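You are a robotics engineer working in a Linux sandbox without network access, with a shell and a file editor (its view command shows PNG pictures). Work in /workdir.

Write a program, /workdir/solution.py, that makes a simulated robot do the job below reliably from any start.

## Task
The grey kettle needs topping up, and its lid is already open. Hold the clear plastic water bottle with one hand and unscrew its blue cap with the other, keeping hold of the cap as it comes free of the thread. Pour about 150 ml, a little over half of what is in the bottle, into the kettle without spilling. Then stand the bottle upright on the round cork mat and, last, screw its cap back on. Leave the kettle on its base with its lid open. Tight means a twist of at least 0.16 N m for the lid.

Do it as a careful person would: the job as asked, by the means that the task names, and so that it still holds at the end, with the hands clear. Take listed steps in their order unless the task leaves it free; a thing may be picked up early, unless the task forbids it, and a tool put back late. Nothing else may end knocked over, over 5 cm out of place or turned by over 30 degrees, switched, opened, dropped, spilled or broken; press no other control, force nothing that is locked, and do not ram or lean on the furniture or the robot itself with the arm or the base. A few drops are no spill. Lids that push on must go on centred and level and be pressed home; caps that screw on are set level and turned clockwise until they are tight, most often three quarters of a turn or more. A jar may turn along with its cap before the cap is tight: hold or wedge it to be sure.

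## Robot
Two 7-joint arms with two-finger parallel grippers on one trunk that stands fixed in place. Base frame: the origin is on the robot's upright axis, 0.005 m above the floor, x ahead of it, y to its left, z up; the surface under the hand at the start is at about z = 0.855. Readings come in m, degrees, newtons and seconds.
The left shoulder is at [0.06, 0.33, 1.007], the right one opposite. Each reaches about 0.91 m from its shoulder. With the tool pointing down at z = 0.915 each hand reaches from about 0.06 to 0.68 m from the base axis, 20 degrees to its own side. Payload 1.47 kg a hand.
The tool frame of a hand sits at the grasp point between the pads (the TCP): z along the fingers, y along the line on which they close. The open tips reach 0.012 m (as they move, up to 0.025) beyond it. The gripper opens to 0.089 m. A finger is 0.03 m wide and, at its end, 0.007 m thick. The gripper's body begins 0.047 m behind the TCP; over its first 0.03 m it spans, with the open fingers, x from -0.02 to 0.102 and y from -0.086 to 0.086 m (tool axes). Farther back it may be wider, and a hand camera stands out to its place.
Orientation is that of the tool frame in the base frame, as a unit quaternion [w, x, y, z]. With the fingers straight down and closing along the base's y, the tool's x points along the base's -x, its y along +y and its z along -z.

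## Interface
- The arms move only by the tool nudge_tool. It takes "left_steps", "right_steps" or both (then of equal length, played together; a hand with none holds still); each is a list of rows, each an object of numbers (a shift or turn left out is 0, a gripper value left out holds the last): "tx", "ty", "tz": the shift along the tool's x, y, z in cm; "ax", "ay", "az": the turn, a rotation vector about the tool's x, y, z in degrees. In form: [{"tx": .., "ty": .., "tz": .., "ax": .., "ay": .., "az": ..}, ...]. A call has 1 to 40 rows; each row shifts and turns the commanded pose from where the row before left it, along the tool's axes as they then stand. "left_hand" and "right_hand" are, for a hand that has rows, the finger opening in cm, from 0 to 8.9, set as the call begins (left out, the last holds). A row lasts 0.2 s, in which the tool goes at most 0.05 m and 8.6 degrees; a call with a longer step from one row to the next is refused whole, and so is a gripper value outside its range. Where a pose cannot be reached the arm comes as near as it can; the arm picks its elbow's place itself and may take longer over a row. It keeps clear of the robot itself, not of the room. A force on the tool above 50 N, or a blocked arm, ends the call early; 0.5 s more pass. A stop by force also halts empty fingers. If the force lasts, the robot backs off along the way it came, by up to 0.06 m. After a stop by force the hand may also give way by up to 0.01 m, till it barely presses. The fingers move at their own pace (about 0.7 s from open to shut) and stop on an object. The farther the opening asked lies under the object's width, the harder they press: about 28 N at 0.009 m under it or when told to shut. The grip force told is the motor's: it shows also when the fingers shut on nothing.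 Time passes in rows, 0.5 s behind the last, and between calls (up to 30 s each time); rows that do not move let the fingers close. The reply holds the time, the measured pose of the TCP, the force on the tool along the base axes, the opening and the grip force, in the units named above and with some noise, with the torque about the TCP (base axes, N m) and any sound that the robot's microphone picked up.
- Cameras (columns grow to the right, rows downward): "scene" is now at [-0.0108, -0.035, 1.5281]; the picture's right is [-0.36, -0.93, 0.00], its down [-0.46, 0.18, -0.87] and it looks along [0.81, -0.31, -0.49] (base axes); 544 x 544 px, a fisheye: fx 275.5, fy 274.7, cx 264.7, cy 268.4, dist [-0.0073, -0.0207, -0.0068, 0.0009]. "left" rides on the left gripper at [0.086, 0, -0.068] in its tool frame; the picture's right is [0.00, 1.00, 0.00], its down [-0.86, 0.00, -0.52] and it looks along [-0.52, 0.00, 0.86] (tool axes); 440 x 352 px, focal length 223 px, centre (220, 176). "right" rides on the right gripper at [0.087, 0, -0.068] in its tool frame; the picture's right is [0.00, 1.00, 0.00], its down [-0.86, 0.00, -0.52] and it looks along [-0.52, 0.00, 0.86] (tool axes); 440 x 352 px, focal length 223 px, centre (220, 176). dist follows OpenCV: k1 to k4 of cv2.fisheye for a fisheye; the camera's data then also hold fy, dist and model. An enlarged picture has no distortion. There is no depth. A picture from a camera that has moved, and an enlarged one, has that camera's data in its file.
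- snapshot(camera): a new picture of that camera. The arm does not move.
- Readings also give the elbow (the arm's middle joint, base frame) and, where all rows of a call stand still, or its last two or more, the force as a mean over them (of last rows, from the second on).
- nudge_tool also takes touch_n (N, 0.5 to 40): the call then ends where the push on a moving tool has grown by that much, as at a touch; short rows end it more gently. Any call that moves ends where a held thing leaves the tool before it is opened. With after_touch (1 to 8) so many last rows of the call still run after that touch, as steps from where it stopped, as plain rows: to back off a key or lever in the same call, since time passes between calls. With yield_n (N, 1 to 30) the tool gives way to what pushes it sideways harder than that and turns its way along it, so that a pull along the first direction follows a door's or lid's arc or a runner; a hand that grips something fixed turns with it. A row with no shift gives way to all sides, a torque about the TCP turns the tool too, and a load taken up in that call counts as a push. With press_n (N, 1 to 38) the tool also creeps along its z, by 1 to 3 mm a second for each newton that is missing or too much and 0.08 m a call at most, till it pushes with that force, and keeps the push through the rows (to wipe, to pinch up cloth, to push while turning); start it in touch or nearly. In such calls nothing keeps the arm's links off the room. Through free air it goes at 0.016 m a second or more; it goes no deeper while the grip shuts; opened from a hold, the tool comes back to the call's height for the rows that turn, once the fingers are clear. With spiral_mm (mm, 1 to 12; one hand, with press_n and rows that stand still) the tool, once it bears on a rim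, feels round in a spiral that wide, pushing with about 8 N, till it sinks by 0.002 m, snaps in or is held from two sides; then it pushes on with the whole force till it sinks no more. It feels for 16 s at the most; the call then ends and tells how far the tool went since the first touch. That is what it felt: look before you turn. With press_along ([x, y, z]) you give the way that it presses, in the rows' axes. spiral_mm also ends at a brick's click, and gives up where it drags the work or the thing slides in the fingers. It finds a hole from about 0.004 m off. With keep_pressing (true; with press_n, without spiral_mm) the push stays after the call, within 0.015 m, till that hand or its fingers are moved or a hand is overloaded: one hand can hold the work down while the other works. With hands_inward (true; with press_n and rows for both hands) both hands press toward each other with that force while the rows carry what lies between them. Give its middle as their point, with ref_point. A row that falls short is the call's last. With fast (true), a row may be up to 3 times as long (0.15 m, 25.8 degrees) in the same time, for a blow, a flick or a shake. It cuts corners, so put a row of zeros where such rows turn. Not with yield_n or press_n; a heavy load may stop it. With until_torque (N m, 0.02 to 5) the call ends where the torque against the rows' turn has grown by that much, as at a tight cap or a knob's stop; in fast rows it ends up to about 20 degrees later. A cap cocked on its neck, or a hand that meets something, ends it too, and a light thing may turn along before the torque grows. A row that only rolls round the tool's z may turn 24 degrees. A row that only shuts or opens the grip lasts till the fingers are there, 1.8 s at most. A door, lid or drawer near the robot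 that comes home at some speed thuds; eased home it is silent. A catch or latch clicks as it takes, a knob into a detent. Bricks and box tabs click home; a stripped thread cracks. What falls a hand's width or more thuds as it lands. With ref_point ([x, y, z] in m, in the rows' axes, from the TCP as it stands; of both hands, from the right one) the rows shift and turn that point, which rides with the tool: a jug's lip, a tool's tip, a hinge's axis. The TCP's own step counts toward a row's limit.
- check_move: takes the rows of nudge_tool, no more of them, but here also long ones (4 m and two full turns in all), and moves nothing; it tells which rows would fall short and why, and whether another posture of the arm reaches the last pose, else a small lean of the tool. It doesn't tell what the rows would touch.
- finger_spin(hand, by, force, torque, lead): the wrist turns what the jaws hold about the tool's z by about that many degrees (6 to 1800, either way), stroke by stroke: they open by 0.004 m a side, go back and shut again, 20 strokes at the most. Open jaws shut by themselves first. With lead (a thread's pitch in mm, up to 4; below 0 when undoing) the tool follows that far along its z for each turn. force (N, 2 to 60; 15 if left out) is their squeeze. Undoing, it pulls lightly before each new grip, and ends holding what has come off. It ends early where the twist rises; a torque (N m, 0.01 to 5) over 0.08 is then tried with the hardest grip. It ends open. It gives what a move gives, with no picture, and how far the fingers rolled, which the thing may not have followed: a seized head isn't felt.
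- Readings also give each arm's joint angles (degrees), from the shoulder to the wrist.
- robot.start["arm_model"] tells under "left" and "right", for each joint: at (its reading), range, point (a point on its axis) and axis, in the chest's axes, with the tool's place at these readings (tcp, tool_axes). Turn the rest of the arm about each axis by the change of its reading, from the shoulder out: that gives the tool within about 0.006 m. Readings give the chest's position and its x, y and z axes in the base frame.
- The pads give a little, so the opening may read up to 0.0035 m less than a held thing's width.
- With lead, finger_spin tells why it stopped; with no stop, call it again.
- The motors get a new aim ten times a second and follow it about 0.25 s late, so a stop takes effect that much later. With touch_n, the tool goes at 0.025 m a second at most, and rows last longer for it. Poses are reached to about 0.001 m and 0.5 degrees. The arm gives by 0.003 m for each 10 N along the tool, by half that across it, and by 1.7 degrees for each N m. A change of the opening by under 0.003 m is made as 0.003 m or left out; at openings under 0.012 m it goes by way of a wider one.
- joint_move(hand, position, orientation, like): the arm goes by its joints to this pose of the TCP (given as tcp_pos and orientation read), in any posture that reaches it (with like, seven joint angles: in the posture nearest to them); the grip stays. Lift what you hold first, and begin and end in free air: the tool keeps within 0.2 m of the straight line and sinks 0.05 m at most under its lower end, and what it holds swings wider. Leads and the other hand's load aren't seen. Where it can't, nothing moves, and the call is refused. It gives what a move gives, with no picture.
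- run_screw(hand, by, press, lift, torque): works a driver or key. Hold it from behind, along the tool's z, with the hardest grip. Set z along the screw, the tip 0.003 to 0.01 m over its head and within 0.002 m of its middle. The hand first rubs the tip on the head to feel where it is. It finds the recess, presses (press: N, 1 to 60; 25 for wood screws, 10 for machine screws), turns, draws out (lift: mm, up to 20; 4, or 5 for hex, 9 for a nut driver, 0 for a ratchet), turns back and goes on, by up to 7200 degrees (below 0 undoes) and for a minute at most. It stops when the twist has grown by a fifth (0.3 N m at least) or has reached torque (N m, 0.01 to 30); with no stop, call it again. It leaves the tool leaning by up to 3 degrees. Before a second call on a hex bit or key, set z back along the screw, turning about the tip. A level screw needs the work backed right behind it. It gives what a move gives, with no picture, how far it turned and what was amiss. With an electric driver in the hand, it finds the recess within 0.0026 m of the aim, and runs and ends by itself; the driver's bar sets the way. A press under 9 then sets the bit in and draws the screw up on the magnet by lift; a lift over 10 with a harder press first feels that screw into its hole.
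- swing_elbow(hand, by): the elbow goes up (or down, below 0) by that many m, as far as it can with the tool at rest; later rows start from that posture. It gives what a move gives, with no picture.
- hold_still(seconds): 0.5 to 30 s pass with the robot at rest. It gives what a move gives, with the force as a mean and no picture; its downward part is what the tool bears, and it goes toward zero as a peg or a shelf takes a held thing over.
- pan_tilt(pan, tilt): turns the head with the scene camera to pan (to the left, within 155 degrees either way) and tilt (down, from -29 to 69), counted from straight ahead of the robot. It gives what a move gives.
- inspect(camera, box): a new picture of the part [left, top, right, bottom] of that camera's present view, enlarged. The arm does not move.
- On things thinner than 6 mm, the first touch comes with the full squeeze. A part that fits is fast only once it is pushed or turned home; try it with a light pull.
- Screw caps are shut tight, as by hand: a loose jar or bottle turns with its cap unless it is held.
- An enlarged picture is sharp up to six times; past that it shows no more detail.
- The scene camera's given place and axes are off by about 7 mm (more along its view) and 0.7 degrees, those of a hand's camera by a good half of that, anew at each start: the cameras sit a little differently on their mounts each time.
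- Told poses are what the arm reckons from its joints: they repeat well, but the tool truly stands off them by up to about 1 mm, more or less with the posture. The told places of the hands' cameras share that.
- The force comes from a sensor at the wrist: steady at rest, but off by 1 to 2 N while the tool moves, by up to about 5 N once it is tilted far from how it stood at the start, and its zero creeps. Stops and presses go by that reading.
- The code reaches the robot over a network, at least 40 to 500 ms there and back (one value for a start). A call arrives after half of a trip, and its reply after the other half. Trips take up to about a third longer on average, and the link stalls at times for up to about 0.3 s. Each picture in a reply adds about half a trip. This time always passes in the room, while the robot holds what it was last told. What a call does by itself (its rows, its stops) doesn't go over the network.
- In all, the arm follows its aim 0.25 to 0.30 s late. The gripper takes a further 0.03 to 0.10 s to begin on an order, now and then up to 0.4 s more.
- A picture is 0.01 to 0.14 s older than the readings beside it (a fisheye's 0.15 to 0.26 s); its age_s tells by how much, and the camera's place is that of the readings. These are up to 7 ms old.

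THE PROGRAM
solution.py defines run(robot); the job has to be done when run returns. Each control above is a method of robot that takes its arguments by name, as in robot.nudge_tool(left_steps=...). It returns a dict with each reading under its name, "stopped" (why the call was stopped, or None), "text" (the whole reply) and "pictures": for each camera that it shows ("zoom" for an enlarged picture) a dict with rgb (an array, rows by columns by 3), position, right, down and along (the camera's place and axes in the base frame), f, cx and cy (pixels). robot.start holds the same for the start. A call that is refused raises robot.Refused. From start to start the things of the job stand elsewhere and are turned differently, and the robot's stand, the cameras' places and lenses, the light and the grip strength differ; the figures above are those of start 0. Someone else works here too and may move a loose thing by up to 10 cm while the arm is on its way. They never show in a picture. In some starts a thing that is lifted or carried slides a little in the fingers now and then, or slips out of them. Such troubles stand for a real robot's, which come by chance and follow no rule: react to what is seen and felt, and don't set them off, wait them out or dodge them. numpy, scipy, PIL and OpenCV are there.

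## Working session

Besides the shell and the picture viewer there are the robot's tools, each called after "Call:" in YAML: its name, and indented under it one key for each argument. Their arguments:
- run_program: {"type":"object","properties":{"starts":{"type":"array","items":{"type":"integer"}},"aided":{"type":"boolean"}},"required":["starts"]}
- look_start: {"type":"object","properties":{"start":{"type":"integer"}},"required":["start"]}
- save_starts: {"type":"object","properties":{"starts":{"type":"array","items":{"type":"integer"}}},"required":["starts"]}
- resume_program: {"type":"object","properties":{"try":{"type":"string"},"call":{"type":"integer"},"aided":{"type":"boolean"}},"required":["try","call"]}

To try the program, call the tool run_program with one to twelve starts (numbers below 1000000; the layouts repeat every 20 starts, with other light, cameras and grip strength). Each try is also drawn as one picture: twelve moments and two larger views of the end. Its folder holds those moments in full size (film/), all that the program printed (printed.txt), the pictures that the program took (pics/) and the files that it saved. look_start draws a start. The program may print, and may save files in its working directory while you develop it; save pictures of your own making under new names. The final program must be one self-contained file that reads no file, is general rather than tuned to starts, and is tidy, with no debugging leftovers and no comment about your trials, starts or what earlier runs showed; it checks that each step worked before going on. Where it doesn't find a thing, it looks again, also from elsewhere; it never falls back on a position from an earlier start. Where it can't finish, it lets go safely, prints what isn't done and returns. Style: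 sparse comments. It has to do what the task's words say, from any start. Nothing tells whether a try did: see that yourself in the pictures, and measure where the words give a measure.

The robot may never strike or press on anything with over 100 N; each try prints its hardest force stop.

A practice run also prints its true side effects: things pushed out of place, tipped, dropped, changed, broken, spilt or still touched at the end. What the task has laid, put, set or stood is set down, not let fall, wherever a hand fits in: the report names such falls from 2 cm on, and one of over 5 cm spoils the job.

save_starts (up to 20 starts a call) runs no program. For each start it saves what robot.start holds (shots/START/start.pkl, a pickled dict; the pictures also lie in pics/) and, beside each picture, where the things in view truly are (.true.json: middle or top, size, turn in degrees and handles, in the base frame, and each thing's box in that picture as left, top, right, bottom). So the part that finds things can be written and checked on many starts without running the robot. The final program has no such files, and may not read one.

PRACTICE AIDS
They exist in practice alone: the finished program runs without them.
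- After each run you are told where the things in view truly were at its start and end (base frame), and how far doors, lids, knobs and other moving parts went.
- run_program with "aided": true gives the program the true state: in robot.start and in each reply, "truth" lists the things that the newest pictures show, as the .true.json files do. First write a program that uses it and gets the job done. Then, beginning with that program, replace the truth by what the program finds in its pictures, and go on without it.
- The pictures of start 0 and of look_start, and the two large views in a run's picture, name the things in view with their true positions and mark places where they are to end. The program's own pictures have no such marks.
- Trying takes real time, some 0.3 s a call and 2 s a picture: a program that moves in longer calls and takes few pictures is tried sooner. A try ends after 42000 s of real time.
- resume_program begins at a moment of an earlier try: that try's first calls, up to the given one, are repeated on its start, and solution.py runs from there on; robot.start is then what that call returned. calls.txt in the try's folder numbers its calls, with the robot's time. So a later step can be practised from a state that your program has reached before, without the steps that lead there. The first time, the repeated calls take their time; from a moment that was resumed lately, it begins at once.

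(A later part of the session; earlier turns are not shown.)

```bash
cd /workdir && wc -l src/*.py && cat src/c_job.py
```

```text
  327 src/a_vision.py
  197 src/b_arms.py
  645 src/c_job.py
 1169 total


# --------------------------------------------------------------------- job

LEFT_REST = Pose(np.array([0.36, 0.43, 1.29]), overhead(18))
RIGHT_REST = Pose(np.array([0.33, -0.44, 1.29]), overhead(120))
HEAD_VIEWS = [(0, 45), (25, 50), (-25, 50), (0, 30)]
TOP_IN_HAND = (CAP_TOP - GRIP_HEIGHT) * EX
SHUT_FINGERS = lathe([(0.009, -0.03), (0.009, 0.01)])
HELD_CAP = lathe([(0.018, CAP_DEPTH - 0.003), (0.02, CAP_DEPTH + CAP_HEIGHT + 0.003)])
AROUND_HELD_CAP = lathe([(0.028, 0.0), (0.028, 0.035)])
TURNING_LEAN = 55.0         # from which the left hand can give a loose cap a quarter turn
BRINK_TILT, FIRST_TILT, LAST_TILT = 82.0, 93.5, 104.0


class Job:
    def __init__(self, robot):
        self.link = Link(robot)
        self.left, self.right = Arm(self.link, "left"), Arm(self.link, "right")
        self.counter = COUNTER_GUESS
        self.head_view, self.head_camera, self.head_error = None, None, np.zeros(3)
        self.top = self.kettle = self.mat = self.beaker = None
        self.top_in_hand, self.slid = TOP_IN_HAND, False
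        self.capped, self.cap_mark, self.lean = True, None, 0.0

    # Looking

    def look(self, view=HEAD_VIEWS[0]):
        if view != self.head_view:
            self.link.call("pan_tilt", pan=view[0], tilt=view[1])
            self.head_view = view
        self.head_camera = self.link.call("snapshot", camera="scene")["pictures"]["scene"]
        return self.head

    @property
    def head(self):
        """The head's last picture, with its place corrected."""
        return {**self.head_camera, "position": self.head_camera["position"] + self.head_error}

    def close_up(self, point, radius, arm=None):
        """An enlarged picture around a point, from the arm's camera or else from the head."""
        camera = arm.camera() if arm else self.head
        size = np.array(camera["rgb"].shape[1::-1])
        half = np.clip(radius * pixels_per_metre(camera, point) / size[1], 1 / 12, 0.45) * size
        middle = np.clip(project(camera, point), half, size - half)
        box = np.r_[middle - half, middle + half].astype(int).tolist()
        pic = self.link.call("inspect", camera=arm.name if arm else "scene", box=box)["pictures"]["zoom"]
        return pic if arm else {**pic, "position": pic["position"] + self.head_error}

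    def views(self):
        for view in HEAD_VIEWS:
            yield self.look(view), None
        for twist in (140.0, -140.0):
            self.left.travel(self.cap_route(twist=twist, swing=20.0))
            yield self.link.call("snapshot", camera="left")["pictures"]["left"], self.left

    def search(self, name, guesses, confirm=None):
        """Try the guesses of one view after another till a closer look confirms one."""
        for pic, arm in self.views():
            for guess in guesses(pic)[:4]:
                place = confirm(guess, arm) if confirm and guess is not None else guess
                if place is not None:
                    return place
        raise Failed(f"the {name} was not found")

    def glance_at_top(self, guess, arm=None):
        return fit_top(self.close_up(guess, 0.08, arm), guess, self.capped)

    def find_bottle(self):
        last = [] if self.top is None else [self.top]
        z = self.top[2] if last else self.counter + CAP_TOP
        return self.search("bottle", lambda pic: last + find_blue(pic, z, True), self.glance_at_top)

    def glance_at_kettle(self, guess, arm=None):
        return find_kettle(self.close_up(guess, 0.2, arm), self.counter + KETTLE_HEIGHT, guess)

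    def find_kettle(self):
        z = self.counter + KETTLE_HEIGHT
        return self.search("kettle", lambda pic: [find_kettle(pic, z)], self.glance_at_kettle)

    def find_mat(self):
        return self.search("mat", lambda pic: [find_mat(pic, self.counter + MAT_HEIGHT)])

    def survey(self):
        self.left.swing_to(LEFT_REST, [-10, -20, 0, 85, 0, 115, 0])
        self.right.swing_to(RIGHT_REST, [-20, -20, 0, 85, 0, 115, -140])
        self.kettle, self.mat = self.find_kettle(), self.find_mat()
        self.beaker = find_beaker(self.head, self.counter + BEAKER_HEIGHT)

    def sight(self, arm, ways, guess, fit):
        """Locate a thing with the hand turned in several ways, which cancels its camera's offset."""
        places, rows = [], []
        for poses in ways:
            arm.travel(poses)
            place = fit(self.close_up(guess - 0.01 * UP, 0.045, arm))
            if place is None or (places and np.linalg.norm(place - places[0]) > 0.025):
                return None
            places.append(place)
            rows.append(np.hstack([np.eye(3), arm.pose.R]))
        small_offset = np.hstack([np.zeros((3, 3)), 0.05 * np.eye(3)])
        found = np.linalg.lstsq(np.vstack([*rows, small_offset]), np.r_[np.ravel(places), 0, 0, 0], rcond=None)[0]
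        note("sight", arm.name, found[:3], "bias", found[3:], "res", np.abs(np.vstack(rows) @ found - np.ravel(places)).max())  #DEV
        return found[:3]

    # Keeping clear

    def posts(self):
        """The things in the way as upright cylinders (top, radius); the kettle's spout is on its left."""
        rim = self.kettle
        posts = [(rim, 0.068), (rim - 0.12 * UP, 0.08), (rim + 0.055 * EY, 0.025), (rim - 0.1 * EY, 0.04),
                 (rim - 0.053 * EY + 0.115 * UP, 0.05), (rim + [-0.09, -0.06, -0.15], 0.03)]
        return posts if self.beaker is None else posts + [(self.beaker, BEAKER_RADIUS)]

    def clearance(self, points):
        return np.minimum(points[:, 2] - self.counter, gap_to(self.posts(), points))

    def room_beside_bottle(self, points):
        return gap_to(self.posts() + [(self.top, 0.03), (self.top - 0.06 * UP, BOTTLE_RADIUS + 0.012)], points)

    def ground(self, place):
        return self.counter + MAT_HEIGHT * (flat_distance(place, self.mat) < MAT_RADIUS)

    def on_mat_edge(self, place, radius):
        return -radius < flat_distance(place, self.mat) - MAT_RADIUS < radius + 0.012

    def park_left(self):
        self.left.rise_to(self.top[2] + 0.06)
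        self.left.travel(self.cap_route(LEFT_REST.p, 0.0))

    def withdraw_right(self):
        right = self.right
        right.grip(WIDE_OPEN)
        rise = self.counter + CAP_TOP + 0.08 - right.aim.p[2]
        right.move(shifted(right.aim, 0.0, 0.02), shifted(right.aim, rise, 0.05), step=0.025)

    # Taking the bottle

    def grip_yaws(self, place):
        """Directions from which the right hand might hold a bottle there, with their costs."""
        outward = bearing(place - self.right.shoulder)
        return [(outward + a, abs(a - 24) / 200) for a in range(0, 73, 6)]

    def take_bottle(self):
        for _ in range(5):
            if self.reach_bottle() and self.grip_bottle():
                return
            self.withdraw_right()
        raise Failed("the bottle could not be gripped")

    def grip_bottle(self):
        self.right.grip(2 * BOTTLE_RADIUS - 0.014)
        self.top_in_hand, self.slid = TOP_IN_HAND, False
        return self.right.holds(2 * BOTTLE_RADIUS)

    def reach_bottle(self):
        """Bring the open right hand round the bottle; false if it is not where it was seen."""
        right, seen = self.right, self.find_bottle()

        def approach(top, yaw):
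            grip = Pose(top - (CAP_TOP - GRIP_HEIGHT) * UP, level(yaw))
            return [shifted(grip, 0.11, 0.04), shifted(grip, 0.0, 0.02), grip]

        def option(yaw, cost, swing):
            views = [Pose(seen + R @ [0.085, 0, -0.05], R)
                     for R in (level(yaw + swing), level(yaw + swing - 15, 30), level(yaw + swing - 28))]
            above = shifted(views[0], max(0.0, right.aim.p[2] - views[0].p[2]))
            ways = [route(right.aim, above, views[0]), route(*views[:2]), route(*views[1:])]
            return sum(ways, []) + route(views[2], *approach(seen, yaw)), cost, (yaw, ways)

        options = [option(yaw, cost, swing) for yaw, cost in self.grip_yaws(seen) for swing in (24, 12, 0)]
        yaw, ways = right.best(options, self.clearance)
        note("plan grip", yaw, right.record)  #DEV
        top = self.sight(right, ways, seen, lambda pic: fit_top(pic, seen, self.capped, None if self.capped else UP))
        if top is None:
            return False
        beside, low, grip = approach(top, yaw)
        for stops in ([beside], [low, grip]):
            right.move(*stops, step=0.025)
            again = self.glance_at_top(seen)
            if again is None or flat_distance(again, seen) > 0.004:
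                return False
        self.top, self.counter = top, self.counter + top[2] - CAP_TOP - self.ground(top)
        self.head_error += top - on_plane(self.head, project(self.head, seen), top)
        return True

    # Carrying it

    def check_hold(self):
        """Look where the bottle's top is in the right hand's frame, and note whether it has slid."""
        pose, guess = self.right.pose, self.right.placed(self.top_in_hand)
        axis = unit(guess - pose.p)
        for radius in (0.07, 0.16):
            pic = self.close_up(guess - 0.02 * axis, radius)
            top = fit_top(pic, guess, False, pose.R[:, 1], axis, self.left.placed(AROUND_HELD_CAP))
            if top is not None:
                seen = (top - pose.p) @ pose.R
                self.slid = np.linalg.norm(seen - TOP_IN_HAND) > 0.013
                self.top_in_hand = seen if self.slid else TOP_IN_HAND
                note("hold", seen - TOP_IN_HAND, "SLID" if self.slid else "")  #DEV
                return seen
        raise Failed("the bottle's neck is not where the hand should hold it")

    def holding(self, place, yaw):
        """The right hand's pose that carries the bottle over a place."""
        z = self.counter + CARRY_HEIGHT + CAP_TOP - np.linalg.norm(self.top_in_hand)
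        return Pose(at_height(place, z), level(yaw))

    def carry_route(self, goal):
        """Poses that take the upright bottle up and to a goal, round whatever stands between."""
        start = self.right.aim
        raised = Pose(at_height(start.p, goal.p[2]), start.R)
        poses = route(raised, goal, step=0.02, swing=6.0)
        for top, radius in self.posts():
            room = min(radius + 0.095, flat_distance(goal.p, top), flat_distance(start.p, top))
            poses = [Pose(p + max(0.0, room - flat_distance(p, top)) * heading(bearing(p - top)), R) for p, R in poses]
        return route(start, raised, *poses, step=0.03)

    def carry(self, has_moved, plan):
        """Take the bottle leg by leg to a goal, which is looked at anew before and after each leg."""
        there = False
        for _ in range(20):
            if not has_moved(there) and there:
                return
            there = self.carry_on(plan())
        raise Failed("the bottle did not get to its place")

    def carry_on(self, goal):
        """Take the bottle one leg toward a goal, with a fresh grip if it slides; true once it is there."""
        right = self.right
        rise = goal.p[2] - right.aim.p[2]
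        poses = self.carry_route(goal)
        leg = route(right.aim, shifted(right.aim, rise), step=0.01) if rise > 0.008 else poses[:max(10, len(poses) - 8)]
        stopped = right.follow(leg)
        if not right.holds(2 * BOTTLE_RADIUS):
            self.top = at_height(right.pose.p, self.ground(right.pose.p) + CAP_TOP)
            self.with_cap(self.park_left)
            self.withdraw_right()
            self.take_bottle()
            return False
        self.check_hold()
        if stopped or (self.slid and not self.on_mat_edge(right.pose.p, 0.033)):
            self.set_down()
            return False
        return rise <= 0.008 and len(leg) == len(poses)

    def set_down(self):
        """Lower the bottle till it stands, right it if it leans, and take a fresh grip."""
        right = self.right
        ground = self.ground(right.pose.p)
        gap = right.pose.p[2] + np.linalg.norm(self.top_in_hand) - CAP_TOP - ground
        if not right.feel(-max(gap, 0.0) - 0.025, 2.5, step=0.003):
            raise Failed("the bottle did not come to stand")
        for _ in range(5):
            askew = unit(self.check_hold())[2]
            if abs(askew) < 0.12:
                break
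            over_foot = shifted(right.aim, back=(right.aim.p[2] - ground) * askew)
            right.follow(route(right.aim, over_foot, step=0.003), press_n=9.0, press_along=[-1, 0, 0])
            right.aim = Pose(right.pose.p, right.aim.R)
        right.grip(WIDE_OPEN)
        high, _, ahead = self.check_hold()
        note("set down", right.pose.p[2] - ground, ground + CAP_TOP - right.pose.p[2] - high)  #DEV
        self.head_error += np.clip(ground + CAP_TOP - right.pose.p[2] - high, -0.005, 0.005) * UP
        right.move(shifted(right.aim, ground + GRIP_HEIGHT - right.aim.p[2], -ahead * self.slid), step=0.015)
        right.trim()
        if not self.grip_bottle():
            raise Failed("the bottle got away")
        self.top = right.placed(TOP_IN_HAND)

    def mat_moved(self, _):
        before, self.mat = self.mat, self.find_mat()
        return flat_distance(before, self.mat) > 0.012

    def plan_standing(self):
        inward = heading(bearing(self.right.shoulder - self.mat))
        goals = [(self.holding(self.mat + offset * inward, yaw), cost + 15 * offset)
                 for offset in (0.0, 0.01, 0.02) for yaw, cost in self.grip_yaws(self.mat)]
        return self.right.best([(self.carry_route(goal), cost, goal) for goal, cost in goals], self.clearance)

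    def stand_on_mat(self):
        self.check_hold()
        self.carry(self.mat_moved, self.plan_standing)
        self.set_down()

    # Pouring

    def pouring_pose(self, yaw, tilt):
        R = level(yaw, tilt)
        upright = CARRY_HEIGHT + CAP_TOP - KETTLE_HEIGHT
        top = (self.kettle + np.interp(tilt, [0, 60], [0.175, 0.014]) * heading(yaw + 90)
               + np.interp(tilt, [0, 60, 85, 94], [upright, 0.077, 0.045, 0.04]) * UP)
        return Pose(top - R @ self.top_in_hand, R)

    def tilting(self, yaw, first, last, swing=6.0):
        return [self.pouring_pose(yaw, t) for t in np.linspace(first, last, int(abs(last - first) / swing) + 2)[1:]]

    def tip(self, tilt, swing):
        aim = self.right.aim
        now = np.degrees(np.arctan2(-aim.R[2, 1], aim.R[2, 0]))
        self.right.travel(route(aim, *self.tilting(bearing(aim.R[:, 2]), now, tilt, swing)))

    def kettle_moved(self, must_see):
        before, seen = self.kettle, self.glance_at_kettle(self.kettle)
        if seen is not None or must_see:
            self.kettle = self.find_kettle() if seen is None else seen
        return flat_distance(before, self.kettle) > 0.015

    def plan_pour(self):
        goals = [(self.pouring_pose(yaw, 0), yaw) for yaw in range(36, 115, 6)]
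        return self.right.best([(self.carry_route(goal) + self.tilting(yaw, 0, 100), abs(yaw - 60) / 200, goal)
                                for goal, yaw in goals], self.clearance)
< truncated lines 317-347 >
..., load) = now, self.weigh()
            unseen = now - before
            while True:
                (before, heavier), (now, load) = (now, load), self.weigh()
                beat, earlier_rate = now - before, rate
                rate = (heavier - load) / beat
                poured += rate * beat
                if unseen:
                    poured += earlier_rate * (unseen - beat - FLOW_LEAD) + rate * (beat + FLOW_LEAD)
                    unseen = 0.0
                missing = DOSE_ML - poured - 0.6 * rate * beat
                note("dose", tilt, "rate", round(rate, 1), "poured", round(poured), "missing", round(missing))  #DEV
                if missing < max(4.0, 0.3 * rate * beat):
                    print(f"Poured about {DOSE_ML - missing:.0f} ml.")
                    return
                if rate < 18.0 and missing > 2.5 * rate:
                    break
            tilt += np.clip((missing + 20.0 - 3.0 * rate) / ML_PER_DEGREE, 0.5, 3.0)
        raise Failed(f"only about {poured:.0f} ml came out")

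    # Screwing the cap

    def cap_pose(self, point, twist):
        """The left hand with the cap's top at a point; `twist` counts from the middle of the wrist's range."""
        R = overhead(bearing(point - self.left.shoulder) + twist, self.lean)
        return Pose(point - CAP_DEPTH * R[:, 2], R)

    def cap_place(self, pose):
        """The point and twist of a pose of the left hand."""
        point = pose.p + CAP_DEPTH * pose.R[:, 2]
        return point, wrapped(bearing(pose.R[:, 0]) - bearing(point - self.left.shoulder))

    def cap_route(self, point=None, twist=None, step=0.03, swing=7.0):
        """Poses to a new point and twist; what is left out stays."""
        here, now = self.cap_place(self.left.aim)
        point, twist = here if point is None else point, now if twist is None else twist
        swing = min(swing, 8.0) if self.lean else swing
        count = int(max(np.linalg.norm(point - here) / step, abs(twist - now) / swing)) + 2
        stops = [self.cap_pose(p, t) for p, t in zip(np.linspace(here, point, count), np.linspace(now, twist, count))]
        return route(self.left.aim, stops[1]) + route(*stops[1:], swing=max(swing, 8.5))

    def lean_for(self, place):
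        """The left hand leans outward where it cannot reach the top straight from above."""
        distance = flat_distance(place, self.left.shoulder)
        return np.interp(distance, [0.61, 0.68], [14.0, 25.0]) if distance > 0.555 else 0.0

    def come_over_top(self, end, holding):
        """Centre the left hand over the bottle, at one end (-1 or 1) of the twist that it has there.

        Returns how far it can twist either way.
        """
        left, hover = self.left, self.top + 0.04 * UP
        left.travel(self.cap_route(hover, 0.0, swing=5.0), None if holding else 0.0)
        if holding:
            self.check_cap()
        twists = np.arange(5, 80 if self.lean else 160, 5)
        sweeps = [left.margins([self.cap_pose(hover, way * t) for t in twists], self.clearance) for way in (-1, 1)]
        span = 5.0 * min(len(list(takewhile(lambda m: m > 0.25, sweep))) for sweep in sweeps)
        note("span", span, self.lean)  #DEV
        if span < 25:
            raise Failed("the left hand cannot reach the bottle's top")
        views = (self.cap_route(twist=end * t, swing=20.0) for t in (max(span - 60, -span), span))
        in_front = HELD_CAP if holding else SHUT_FINGERS
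        top = self.sight(left, views, self.top,
                         lambda pic: fit_top(pic, self.top, not holding, hidden=left.placed(in_front)))
        if top is None:
            raise Failed("the bottle's top was not seen from above")
        self.top = at_height(top, self.top[2])
        return span

    def feel_top(self):
        left = self.left
        left.travel(self.cap_route(self.top + 0.03 * UP))
        if not left.feel(-0.03, 3.0, step=0.0015):
            raise Failed("the cap was not felt")
        tip = left.placed(FINGER_REACH * UP)
        height = tip[2] - 0.5 * CAP_WIDTH * np.tan(np.radians(self.lean))
        self.top, self.counter = at_height(self.top, height), self.counter + height - self.top[2]
        note("felt", self.top)  #DEV
        left.travel(self.cap_route(self.top + 0.025 * UP))

    def grip_cap(self, rise, twist):
        """Take a fresh grip on the cap, which sits `rise` above its tight seat."""
        left = self.left
        left.grip(CAP_WIDTH + 0.018)
        left.travel(self.cap_route(self.top + rise * UP, twist, step=0.008, swing=20.0))
        left.trim()
        left.grip(CAP_WIDTH - 0.012)
        if not left.holds(CAP_WIDTH):
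            raise Slipped("the cap could not be gripped")

    def unscrew(self, span):
        left = self.left
        stroke = THREAD_PITCH * span / 180
        for rise in np.arange(0.0, 3 * THREAD_PITCH, stroke):
            self.grip_cap(min(rise, THREAD_PITCH), -span)
            end = self.cap_place(left.aim)[0] + stroke * UP
            left.travel(self.cap_route(twist=8 - span, swing=3.0))
            left.travel(self.cap_route(end, span, swing=12.0))
            self.cap_mark = self.cap_edge()
            if not left.feel(0.012, 5.0) or not left.holds(CAP_WIDTH):
                self.capped = False
                return
            left.travel(self.cap_route(end))
        raise Failed("the cap does not come off")

    def step_aside(self):
        """Hold the cap left of where the bottle will pass, low and well over the counter."""
        self.left.travel(self.cap_route(self.top + 0.04 * UP, step=0.015) if self.at_bottle() else [self.left.aim])
        y = max(self.top[1], self.mat[1], 0.24) + 0.06
        self.left.travel(self.cap_route(np.array([0.46, y, self.counter + CAP_TOP + 0.075]), 0.0))
        self.check_cap()

    def at_bottle(self):
        return np.linalg.norm(self.cap_place(self.left.aim)[0] - self.top) < 0.03

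    def uncap(self):
        self.lean = max(self.lean_for(self.top), self.lean_for(self.mat))
        span = self.come_over_top(-1, holding=False)
        self.feel_top()
        self.unscrew(span)
        self.with_cap(self.step_aside)

    def screw_on(self):
        left = self.left
        if self.lean_for(self.top) > self.lean + 5:
            self.lean = self.lean_for(self.top)
            raise Slipped("the cap needs another grip to reach the bottle")
        span = self.come_over_top(1, holding=True)
        left.travel(self.cap_route(self.top + 0.02 * UP, step=0.015))
        left.trim()
        self.check_cap()
        left.feel(-0.017, 8.0)
        note("seated", self.cap_place(left.pose)[0] - self.top)  #DEV
        for stroke in range(int(450 / span)):
            if stroke or not left.holds(CAP_WIDTH):
                self.grip_cap(min(self.cap_place(left.pose)[0][2] - self.top[2], THREAD_PITCH), span)
            down = (-UP @ left.aim.R).tolist()
            stopped = left.follow(self.cap_route(twist=-span), press_n=6.0, press_along=down, until_torque=0.25)
            if stopped:
                break
            left.aim = Pose(at_height(left.aim.p, left.pose.p[2] - 0.004), left.aim.R)
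        turned = (2 * stroke + 1) * span - self.cap_place(left.pose)[1]
        note("tight", self.cap_place(left.pose)[0] - self.top, turned)  #DEV
        self.capped = True
        if not stopped or "torque" not in stopped or turned < 170:
            self.unscrew(span)
            raise Slipped("the cap did not run down its thread")
        left.grip(CAP_WIDTH + 0.018)

    def recap(self):
        self.with_cap(self.screw_on)
        self.park_left()
        self.withdraw_right()
        if not wears_cap(self.close_up(self.top, 0.05, self.right), self.top):
            raise Failed("the capped bottle is not seen on the mat")

    # Getting a slipped cap back

    def cap_edge(self):
        """Where the held cap's far edge shows in the left hand's camera, along the tool's x."""
        left = self.left
        pic = self.close_up(left.placed(CAP_DEPTH * UP), 0.04, left)
        xs = np.arange(0.0, -0.04, -0.00025)
        blue = sample(softened(blue_mask(pic), 2.0), pic, left.placed(xs[None, :, None] * EX + CAP_DEPTH * UP))
        note("cap edge", xs[np.argmax(blue < 0.5)])  #DEV
        return xs[np.argmax(blue < 0.5)]

    def check_cap(self):
        if not self.left.holds(CAP_WIDTH) or abs(self.cap_edge() - self.cap_mark) > 0.002:
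            raise Slipped("the cap slid in the fingers")

    def with_cap(self, action):
        """Do something with the cap in the left hand, and get it back whenever it slips."""
        for attempt in range(5):
            try:
                if attempt:
                    self.fetch_cap()
                return action()
            except Slipped as reason:
                print(f"Taking the cap again: {reason}.")
        raise Failed("the cap keeps slipping")

    def fetch_cap(self):
        left = self.left
        self.park_left()
        if not left.holds(CAP_WIDTH) and wears_cap(self.close_up(self.top, 0.05), self.top):
            return self.unscrew(self.come_over_top(-1, holding=False))
        if self.right.holds(2 * BOTTLE_RADIUS):
            self.withdraw_right()
            self.right.rise_to(RIGHT_REST.p[2])
            self.right.move(RIGHT_REST)
        yaw, lean = None, self.lean
        for _ in range(8):
            if left.holds(CAP_WIDTH):
                yaw = self.lay_cap(lean - 90.0 if lean == TURNING_LEAN else lean)
            place, axis = self.find_cap()
            ready = axis[2] > 0 and not self.on_mat_edge(place, 0.02)
            lean = self.pick_cap(place, axis, yaw, self.lean if axis[2] > 0 else TURNING_LEAN)
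            if ready and lean == self.lean and left.holds(CAP_WIDTH):
                self.park_left()
                return self.take_bottle()
        raise Failed("the cap could not be picked up")

    def find_cap(self):
        """Where the loose cap lies, and its axis."""
        left = self.left
        left.grip(CAP_WIDTH + 0.018)
        self.park_left()
        rough = self.search("cap", lambda pic: find_blue(pic, self.counter, False),
                            lambda guess, arm: fit_cap(self.close_up(guess, 0.05, arm), guess)[0])
        rough = at_height(rough, self.ground(rough))
        reach = min(flat_distance(rough, left.shoulder), 0.52) * heading(bearing(rough - left.shoulder))
        hover = at_height(left.shoulder + reach, self.top[2] + 0.05)
        views = (self.cap_route(hover, twist) for twist in (70.0, -70.0, 0.0))
        place = self.sight(left, views, rough + 0.02 * UP, lambda pic: fit_cap(pic, rough)[0])
        axis = fit_cap(self.close_up(rough, 0.045, left), rough)[1]
        if place is None or axis is None:
            raise Failed("the cap was not seen from above")
        return at_height(place, rough[2]), axis

    def pick_cap(self, place, axis, last_yaw, wanted_lean):
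        """Pinch the cap across its width and lift it, leaning as wanted if there is room; returns the lean."""
        left, outward = self.left, bearing(place - self.left.shoulder)
        twists = range(-90, 91, 30) if axis[2] else wrapped(bearing(axis) - outward + np.array([0, 180]))

        def option(twist, lean):
            low = shifted(pinching(place, outward + twist, lean), 0.02)
            turning = self.cap_route(twist=twist)
            way = turning + route(turning[-1], Pose(at_height(low.p, left.aim.p[2]), low.R), low)
            undoing = not axis[2] and last_yaw is not None and abs(wrapped(outward + twist - last_yaw)) > 90
            return way, abs(twist) / 900 + 0.7 * (lean != wanted_lean or undoing), (way, lean)

        way, lean = left.best([option(t, lean) for t in twists for lean in (wanted_lean, 0.0, 28.0)],
                              self.room_beside_bottle)
        note("pick", place, axis, "lean", lean, "twist", self.cap_place(way[-1])[1], left.record)  #DEV
        left.travel(way)
        left.trim()
        left.feel(-0.03, 3.0, step=0.0015)
        left.move(shifted(left.aim, 0.003))
        left.grip(CAP_WIDTH - 0.012)
        self.cap_mark = self.cap_edge()
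        left.rise_to(self.counter + 0.065)
        return lean

    def lay_cap(self, lean):
        """Put the cap down with that lean of the hand, where there is room to turn it; returns the hand's yaw."""
        left = self.left
        start, now = left.aim, self.cap_place(left.aim)[1]
        held_lean = np.degrees(np.arcsin(start.R[2, 0]))

        def option(spot, twist):
            yaw = bearing(spot - left.shoulder) + twist
            across = [Pose(p, overhead(bearing(p - left.shoulder) + t, held_lean))
                      for p, t in zip(np.linspace(start.p, at_height(spot, start.p[2]), 4), np.linspace(now, twist, 4))]
            way = route(start, *across[1:], Pose(spot, across[-1].R), Pose(spot, overhead(yaw, lean)), step=0.03)
            later = route(way[-1], Pose(spot, overhead(yaw, TURNING_LEAN)))
            return way + later, 0.3 * flat_distance(spot, start.p), (way, yaw)

        spots = [np.array([x, y, self.counter + 0.06]) for x in (0.42, 0.5) for y in np.arange(0.03, 0.44, 0.1)]
        way, yaw = left.best([option(spot, twist) for spot in spots for twist in (-90, -50, 50, 90)
                              if flat_distance(spot, self.mat) > MAT_RADIUS + 0.08], self.room_beside_bottle)
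        note("lay", way[-1].p, "yaw", yaw, "lean", lean, left.record)  #DEV
        left.travel(way)
        left.feel(-0.045, 2.5, step=0.0015)
        left.move(shifted(left.aim, 0.001))
        left.grip(CAP_WIDTH + 0.018)
        left.move(shifted(left.aim, 0.045), Pose(left.aim.p + 0.08 * UP, overhead(yaw)), step=0.02)
        return yaw

    # Giving up

    def let_go(self):
        """Put down what is held and take the hands away."""
        left, right = self.left, self.right
        if self.top is None:
            return
        if self.capped:
            left.grip(WIDE_OPEN)
        self.park_left()
        if right.holds(2 * BOTTLE_RADIUS):
            right.feel(-0.08, 2.5)
        if right.aim.p[2] < self.counter + CAP_TOP:
            self.withdraw_right()
        if left.holds(CAP_WIDTH):
            self.lay_cap(self.lean)


def run(robot):
    job = Job(robot)
    steps = [("find the things", job.survey), ("take hold of the bottle", job.take_bottle),
             ("unscrew the cap", job.uncap), ("pour the water", job.pour),
             ("stand the bottle on the mat", job.stand_on_mat), ("screw the cap back on", job.recap)]
    for index, (name, step) in enumerate(steps):
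        note("=====", name)  #DEV
        try:
            step()
        except (Failed, robot.Refused) as reason:
            print(f"Stopped: {reason}. Not done: {', '.join(name for name, _ in steps[index:])}.")
            try:
                job.let_go()
            except (Failed, robot.Refused) as trouble:
                print(f"The hands are not clear: {trouble}.")
            return
```

```bash
cd /workdir && cat src/b_arms.py && cat build.py && ls dev runs | head -150
```

```text
# ------------------------------------------------------------------- poses

Pose = namedtuple("Pose", "p R")


def level(yaw, roll=0.0):
    """Tool axes with the fingers along `yaw` and, unless rolled, the camera on top."""
    z = heading(yaw)
    return np.column_stack([UP, np.cross(z, UP), z]) @ turn(UP, roll)


def overhead(yaw, lean=0.0):
    """Tool axes with the fingers down and the camera toward `yaw`; the fingers lean that way."""
    x = heading(yaw)
    return np.column_stack([x, np.cross(x, UP), -UP]) @ turn(EY, lean)


def pinching(place, yaw, lean):
    """The pose that pinches a low thing on the ground; leaning far, it uses the pads' lower corners."""
    R = overhead(yaw, lean)
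    corner = R @ [-0.5 * FINGER_WIDTH, 0, FINGER_REACH]
    return Pose(at_height(place - (corner if lean > 30 else CAP_DEPTH * R[:, 2]), place[2] - corner[2]), R)


def shifted(pose, up=0.0, back=0.0):
    return Pose(pose.p + up * UP - back * pose.R[:, 2], pose.R)


def route(*stops, step=0.035, swing=8.0):
    """Evenly spaced poses along straight lines through the stops, without the first."""
    poses = []
    for a, b in zip(stops, stops[1:]):
        spin = Rotation.from_matrix(a.R.T @ b.R).as_rotvec()
        count = np.ceil(max(np.linalg.norm(b.p - a.p) / step, np.degrees(np.linalg.norm(spin)) / swing, 1))
        poses += [Pose(a.p + s * (b.p - a.p), a.R @ Rotation.from_rotvec(s * spin).as_matrix())
                  for s in np.arange(1, count + 1) / count]
    return poses


# -------------------------------------------------------------------- arms

class Link:
    """Passes calls to the robot and keeps its newest readings."""

    def __init__(self, robot):
        self.robot = robot
        self.readings = dict(robot.start)

    def call(self, control, **arguments):
        reply = getattr(self.robot, control)(**arguments)
        self.readings.update(reply)
        return reply


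class Arm:
    """One arm: its readings, its moves and a model that predicts its posture."""

    def __init__(self, link, name):
        self.link, self.name = link, name
        model = link.readings["arm_model"][name]
        chest = np.array(link.readings["chest position"])
        self.home, self.limits = np.array(model["at"]), np.array(model["range"]).T
        self.points = np.vstack([model["point"], model["tcp"]]) + chest
        self.axes = np.array(model["axis"]) / np.linalg.norm(model["axis"], axis=1, keepdims=True)
        self.home_axes = Rotation.from_matrix(np.transpose(model["tool_axes"])).as_matrix()
        self.shoulder = self.points[0]
        self.aim = self.first_pose = self.pose
        self.first_picture = link.readings["pictures"][name]

    def read(self, what):
        return np.array(self.link.readings[f"{self.name}_{what}"], float)

    @property
    def pose(self):
        return Pose(self.read("tcp_pos"), Rotation.from_quat(np.roll(self.read("orientation"), -1)).as_matrix())

    def camera(self):
        """The hand camera's data for the present pose."""
        pic, R = self.first_picture, self.pose.R @ self.first_pose.R.T
        return {**pic, **{axis: R @ pic[axis] for axis in ("right", "down", "along")},
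                "position": self.pose.p + R @ (pic["position"] - self.first_pose.p)}

    def placed(self, points):
        """Points given in the tool's frame, in the base frame."""
        return self.pose.p + points @ self.pose.R.T

    def chain(self, angles):
        """The joints' points followed by the TCP, the joints' axes and the tool's axes."""
        turns = Rotation.from_rotvec(self.axes * np.radians(angles - self.home)[:, None]).as_matrix()
        R, points, axes = np.eye(3), [self.shoulder], []
        for joint, axis, link in zip(turns, self.axes, np.diff(self.points, axis=0)):
            R = R @ joint
            axes.append(R @ axis)
            points.append(points[-1] + R @ link)
        return np.array(points), np.array(axes), R @ self.home_axes

    def solve(self, pose, angles, rounds=12):
        """The joint angles for a pose that lie nearest to the given ones, and the miss."""
        for _ in range(rounds):
            points, axes, R = self.chain(angles)
            miss = np.r_[pose.p - points[-1], 0.3 * Rotation.from_matrix(pose.R @ R.T).as_rotvec()]
            if np.linalg.norm(miss) < 1e-4:
                break
            J = np.hstack([np.cross(axes, points[-1] - points[:-1]), 0.3 * axes]).T
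            step = np.degrees(J.T @ np.linalg.solve(J @ J.T + 1e-4 * np.eye(6), miss))
            angles = angles + step / max(1.0, np.abs(step).max() / 15)
        return angles, np.linalg.norm(miss)

    def margins(self, poses, clearance):
        """Yields how easily the arm takes each pose in turn: below 0 it can't, 1 is ample."""
        angles = self.read("joint angles")
        for pose in poses:
            before = angles
            angles, miss = self.solve(pose, angles)
            points = self.chain(angles)[0]
            centres = np.vstack([np.linspace(points[3], points[5], 6), np.linspace(points[6], pose.p, 4)[:2],
                                 points[6] - 0.097 * pose.R[:, 2], pose.p + HAND_BALLS @ pose.R.T])
            radii = np.r_[np.full(9, 0.05), np.full(len(HAND_BALLS), 0.025)]
            yield min((np.min([angles - self.limits[0], self.limits[1] - angles]) - 4) / 16,
                      (clearance(centres) - radii).min() / 0.04,
                      (35 - np.abs(angles - before).max()) / 15, 1.1 - miss / 0.001, 1.0)

    def best(self, options, clearance):
        """Of (poses, cost, label) options, the label of the safest."""
        winner, record = None, -0.3
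        for poses, cost, label in sorted(options, key=lambda option: option[1]):
            margins = list(takewhile(lambda m: m - cost > record, self.margins(poses, clearance)))
            if len(margins) == len(poses):
                winner, record = label, min(margins) - cost
        if winner is None:
            raise Failed(f"the {self.name} arm has no safe way")
        self.record = record  #DEV
        return winner

    def follow(self, poses, opening=None, **options):
        """Move through the poses; returns why the move stopped early, or None."""
        if opening is not None:
            options[f"{self.name}_hand"] = 100 * opening
        rows = []
        for a, b in zip([self.aim, *poses], poses):
            values = np.r_[100 * (b.p - a.p) @ a.R, Rotation.from_matrix(a.R.T @ b.R).as_rotvec(degrees=True)]
            rows.append(dict(zip(("tx", "ty", "tz", "ax", "ay", "az"), values.round(6).tolist())))
        for first in range(0, len(rows), 40):
            options[f"{self.name}_steps"] = rows[first:first + 40]
            stopped = self.link.call("nudge_tool", **options)["stopped"]
            if stopped:
                self.aim = self.pose
                return stopped
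        self.aim = poses[-1]
        return None

    def travel(self, poses, opening=None):
        """Move through free air and make sure that the hand arrived."""
        stopped = self.follow(poses, opening)
        if stopped and "left the tool" in stopped:
            raise Slipped(f"the {self.name} hand lost what it held")
        if stopped or np.linalg.norm(self.pose.p - poses[-1].p) > 0.012:
            raise Failed(f"the {self.name} hand did not arrive: {stopped or 'out of reach'}")

    def move(self, *stops, opening=None, **pace):
        self.travel(route(self.aim, *stops, **pace), opening)

    def rise_to(self, z):
        if self.aim.p[2] < z:
            self.move(Pose(at_height(self.aim.p, z), self.aim.R), step=0.025)

    def feel(self, up, force, step=0.002):
        """Move straight up or down till something resists; tells whether anything did."""
        start = self.aim
        stopped = self.follow(route(start, shifted(start, up), step=step), touch_n=force)
        self.aim = shifted(start, self.aim.p[2] - start.p[2])
        return bool(stopped)

    def trim(self):
        """Take out what the hand stands off its aim."""
        goal, self.aim = self.aim, Pose(self.pose.p, self.aim.R)
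        if np.linalg.norm(goal.p - self.aim.p) > 0.0008:
            self.follow([goal])
        self.aim = goal

    def swing_to(self, pose, posture):
        """Go to a pose by the joints, ending in about the given posture."""
        angles = self.solve(pose, np.array(posture, float), rounds=80)[0]
        self.link.call("joint_move", hand=self.name, position=pose.p.tolist(), like=angles.tolist(),
                       orientation=np.roll(Rotation.from_matrix(pose.R).as_quat(), 1).tolist())
        self.aim = pose
        if np.linalg.norm(self.pose.p - pose.p) > 0.012:
            self.aim = self.pose
            raise Failed(f"the {self.name} hand did not get out of the way")

    def grip(self, opening):
        self.follow([self.aim], opening)

    def holds(self, width):
        return -0.006 < self.read("opening") - width < 0.003 and self.read("finger_force") > 8
"""python3 build.py final | dev [KEY=VALUE ...] [extra.py ...]"""
import sys,glob
src=''.join(open(f).read() for f in sorted(glob.glob('/workdir/src/*.py')))
if sys.argv[1]=='final':
    src=''.join(l for l in src.splitlines(True) if '#DEV' not in l)
else:
    src+=open('/workdir/dev/harness.py').read()+'\nSTOP=None; DRY=False\n'
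    for a in sys.argv[2:]:
        if a.startswith('RESUME='):   # RESUME=018_start53:40 ; needs resumed(job)
            import pickle,zlib,base64
            d,n=a[7:].split(':'); st=pickle.load(open(f'/workdir/runs/{d}/states.pkl','rb'))[int(n)]
            a='STATE=(%s,%r)'%(n,base64.b64encode(zlib.compress(st)))
        src+=(open(a).read() if a.endswith('.py') else a)+'\n'
open('/workdir/solution.py','w').write(src); compile(src,'solution.py','exec')
dev:
dosesim.py
drop1.py
e1.py
e2.py
e3.py
e4.py
fitcap.py
flow.py
harness.py
level.py
lib0.py
maskview.py
mock.py
p1.py
p2.py
p3.py
showlevel.py
stream.py
tv.py
weigh.py

runs:
002_start0
003_start0
004_start0
005_start0
005_start4
005_start7
006_start4
007_start4
008_start4
009_start4
010_start20
010_start21
010_start23
010_start25
010_start26
010_start28
010_start32
010_start33
010_start34
010_start36
010_start38
010_start39
011_start4
011_start7
012_start1
012_start4
013_start1
013_start4
014_start1
014_start4
015_start1
015_start4
016_start4
016_start7
017_start0
017_start42
017_start43
017_start45
017_start46
017_start48
017_start52
017_start53
017_start54
017_start56
017_start58
017_start7
018_start46
018_start53
018_start58
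018_start7
019_start43
019_start45
019_start48
019_start52
```

```bash
cd /workdir && sed -n 305,368p src/c_job.py; cat dev/harness.py; cat dev/weigh.py
```

```text
            self.kettle = self.find_kettle() if seen is None else seen
        return flat_distance(before, self.kettle) > 0.015

    def plan_pour(self):
        goals = [(self.pouring_pose(yaw, 0), yaw) for yaw in range(36, 115, 6)]
        return self.right.best([(self.carry_route(goal) + self.tilting(yaw, 0, 100), abs(yaw - 60) / 200, goal)
                                for goal, yaw in goals], self.clearance)

    def pour(self):
        for _ in range(4):
            self.carry(self.kettle_moved, self.plan_pour)
            note("pour", self.kettle, bearing(self.right.aim.R[:, 2]), self.right.record)  #DEV
            try:
                self.tip(68.0, 6.0)
                self.tip(BRINK_TILT, 3.6)
                seen = self.check_hold()
                if np.linalg.norm(seen - TOP_IN_HAND) < 0.025:
                    self.top_in_hand = seen
                    return self.dose()
            finally:
                self.tip(0.0, 6.0)
        raise Failed("the bottle keeps sliding in the hand")

    def weigh(self):
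        """The time and the right hand's load in millilitres, up to an offset that each move changes."""
        reply = self.link.call("hold_still", seconds=0.5)
        return reply["time_s"], -reply["right_mean force"][2] / 0.00981

    def dose(self):
        """Tip the bottle step by step till it is lighter by the dose.

        It is weighed at rest only; what runs out during a step is reckoned from the rates before and after.
        """
        if DRY: return  #DEV
        tilt, poured, rate, now = FIRST_TILT, 0.0, 0.0, 0.0
        while tilt <= LAST_TILT:
            self.tip(tilt, 3.0)
            before, (now, load) = now, self.weigh()
            unseen = now - before
            while True:
                (before, heavier), (now, load) = (now, load), self.weigh()
                beat, earlier_rate = now - before, rate
                rate = (heavier - load) / beat
                poured += rate * beat
                if unseen:
                    poured += earlier_rate * (unseen - beat - FLOW_LEAD) + rate * (beat + FLOW_LEAD)
                    unseen = 0.0
                missing = DOSE_ML - poured - 0.6 * rate * beat
                note("dose", tilt, "rate", round(rate, 1), "poured", round(poured), "missing", round(missing))  #DEV
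                if missing < max(4.0, 0.3 * rate * beat):
                    print(f"Poured about {DOSE_ML - missing:.0f} ml.")
                    return
                if rate < 18.0 and missing > 2.5 * rate:
                    break
            tilt += np.clip((missing + 20.0 - 3.0 * rate) / ML_PER_DEGREE, 0.5, 3.0)
        raise Failed(f"only about {poured:.0f} ml came out")

    # Screwing the cap

    def cap_pose(self, point, twist):
        """The left hand with the cap's top at a point; `twist` counts from the middle of the wrist's range."""
        R = overhead(bearing(point - self.left.shoulder) + twist, self.lean)
        return Pose(point - CAP_DEPTH * R[:, 2], R)



# ---- dev harness
import time as _time, traceback as _tb
np.set_printoptions(precision=4, suppress=True, linewidth=200)
_LOG = open('log.txt', 'w')
def note(*a): print('  *', *[round(float(x), 4) if isinstance(x, (float, np.floating)) else x for x in a], file=_LOG, flush=True)
class _Spy:
    def __init__(s, robot):
        s.r = robot; s.start = robot.start; s.Refused = robot.Refused; s.n = 0; s.th = {}; s.truth(robot.start)
    def truth(s, r):
        for t in r.get('truth', []):
            if t['name'] in ('large water bottle', 'lid', 'cork trivet', 'kettle base'):
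                v = (t.get('centre'), t.get('yaw'), t.get('tilt'))
                if s.th.get(t['name']) != v: print('      T', t['name'], *v, file=_LOG)
                s.th[t['name']] = v
    def __getattr__(s, name):
        def call(**kw):
            _save_state(s.n); w = _time.time(); s.n += 1
            if HOOK: kw = HOOK(s, name, kw) or kw
            try: r = getattr(s.r, name)(**kw)
            except s.Refused as e:
                print(s.n, name, 'REFUSED', e, file=_LOG, flush=True); raise
            hands = [h for h in ('left', 'right') if h + '_steps' in kw or kw.get('hand') == h] or (['right'] if name == 'hold_still' else [])
            arg = {k: (len(v) if k.endswith('steps') else v) for k, v in kw.items() if k not in ('position', 'orientation', 'like', 'hand', 'press_along', 'box')}
            out = [s.n, name[:6], ' '.join('%s=%s' % (k.replace('_steps', ''), round(v, 2) if isinstance(v, float) else v) for k, v in arg.items()), 't', r.get('time_s'), 'w%.0f' % (_time.time() - w)]
            for h in hands:
                if h + '_contact_force' in r:
                    out += [r[h + '_tcp_pos'], 'F', r.get(h + '_mean force') or r[h + '_contact_force'], *([r[h + '_contact_force'][2]] if name == 'hold_still' else []), 'M', r[h + '_moment'], 'o', r[h + '_opening'], 'q', [round(v) for v in r[h + '_joint angles']]]
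            ex = [l for l in r['text'].split('\n') if not l.startswith(('left_', 'right_', 'time_s', 'chest', 'head', 'left joints', 'right joints')) and 'of its own' not in l]
            print(*out, *(['!!', ex] if ex else []), file=_LOG); s.truth(r); _LOG.flush()
            return r
        return call
import pickle as _pk, base64 as _b64, zlib as _z
HOOK = None; JOB = None; STATE = None; _STATES = {}
def _plain(v):
    if isinstance(v, Pose): return ('Pose', v.p, v.R)
    if isinstance(v, dict): return {k: (('rgb', x.shape) if k == 'rgb' else _plain(x)) for k, x in v.items() if k != 'truth'}
    return v
def _rich(v):
    if isinstance(v, tuple) and len(v) and isinstance(v[0], str): return Pose(*v[1:]) if v[0] == 'Pose' else np.zeros(v[1], np.uint8)
    if isinstance(v, dict): return {k: _rich(x) for k, x in v.items()}
    return v
def _save_state(n):
    if JOB is None: return
    _STATES[n] = _pk.dumps(_plain(dict(job={k: v for k, v in vars(JOB).items() if k not in ('link', 'left', 'right') and not callable(v)}, readings=JOB.link.readings,
                     **{h: {k: v for k, v in vars(getattr(JOB, h)).items() if k != 'link'} for h in ('left', 'right')})), 2)
_init = Job.__init__
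def _job_init(self, robot):
    global JOB
    _init(self, robot); JOB = self
Job.__init__ = _job_init
_run = run
def run(robot):
    global SPY
    SPY = _Spy(robot)
    try:
        if STATE:
            SPY.n = STATE[0]; st = _rich(_pk.loads(_z.decompress(_b64.b64decode(STATE[1]))))
            pics = {h: st[h]['first_picture'] for h in ('left', 'right')}
            SPY.start = {**st['readings'], **robot.start, 'pictures': pics}
            job = Job(SPY); vars(job).update(st['job']); vars(job.left).update(st['left']); vars(job.right).update(st['right'])
            if np.allclose(job.top_in_hand, TOP_IN_HAND): job.top_in_hand = TOP_IN_HAND
            resumed(job)
        else: _run(SPY)
    except Exception: note(_tb.format_exc()); print(_tb.format_exc()[-400:])
    _pk.dump(_STATES, open('states.pkl', 'wb'))
# independent check of the amount: weigh the hovering bottle against the opened hand, with no arm move in between
NW=3
def _weigh(job,tag):
    import pickle
    r=job.right; g=r.aim; ws=[]
    for i in range(NW):
        r.move(shifted(g,0.0055)); a=job.weigh()[1]; r.grip(0.075); b=job.weigh()[1]; ws.append(a-b)
        r.move(g)
        if i==NW-1:
            r.grip(WIDE_OPEN); r.move(shifted(g,0,0.045),shifted(g,-0.02,0.06)); foot=g.p-GRIP_HEIGHT*UP
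            pic=job.close_up(foot+0.05*UP,0.06,r); pickle.dump((pic,foot,r.pose.R),open('level_%s.pkl'%tag,'wb')); r.move(shifted(g,0,0.045),g); r.trim()
        r.grip(0.056)
    note('WEIGHED',tag,np.round(ws),np.mean(ws)); print('WEIGHED',tag,np.round(ws))
_po_=Job.pour; _sm_=Job.stand_on_mat
def _pour(self): _weigh(self,'a'); _po_(self)
def _stand(self): _sm_(self); _weigh(self,'b')
Job.pour=_pour; Job.stand_on_mat=_stand
```

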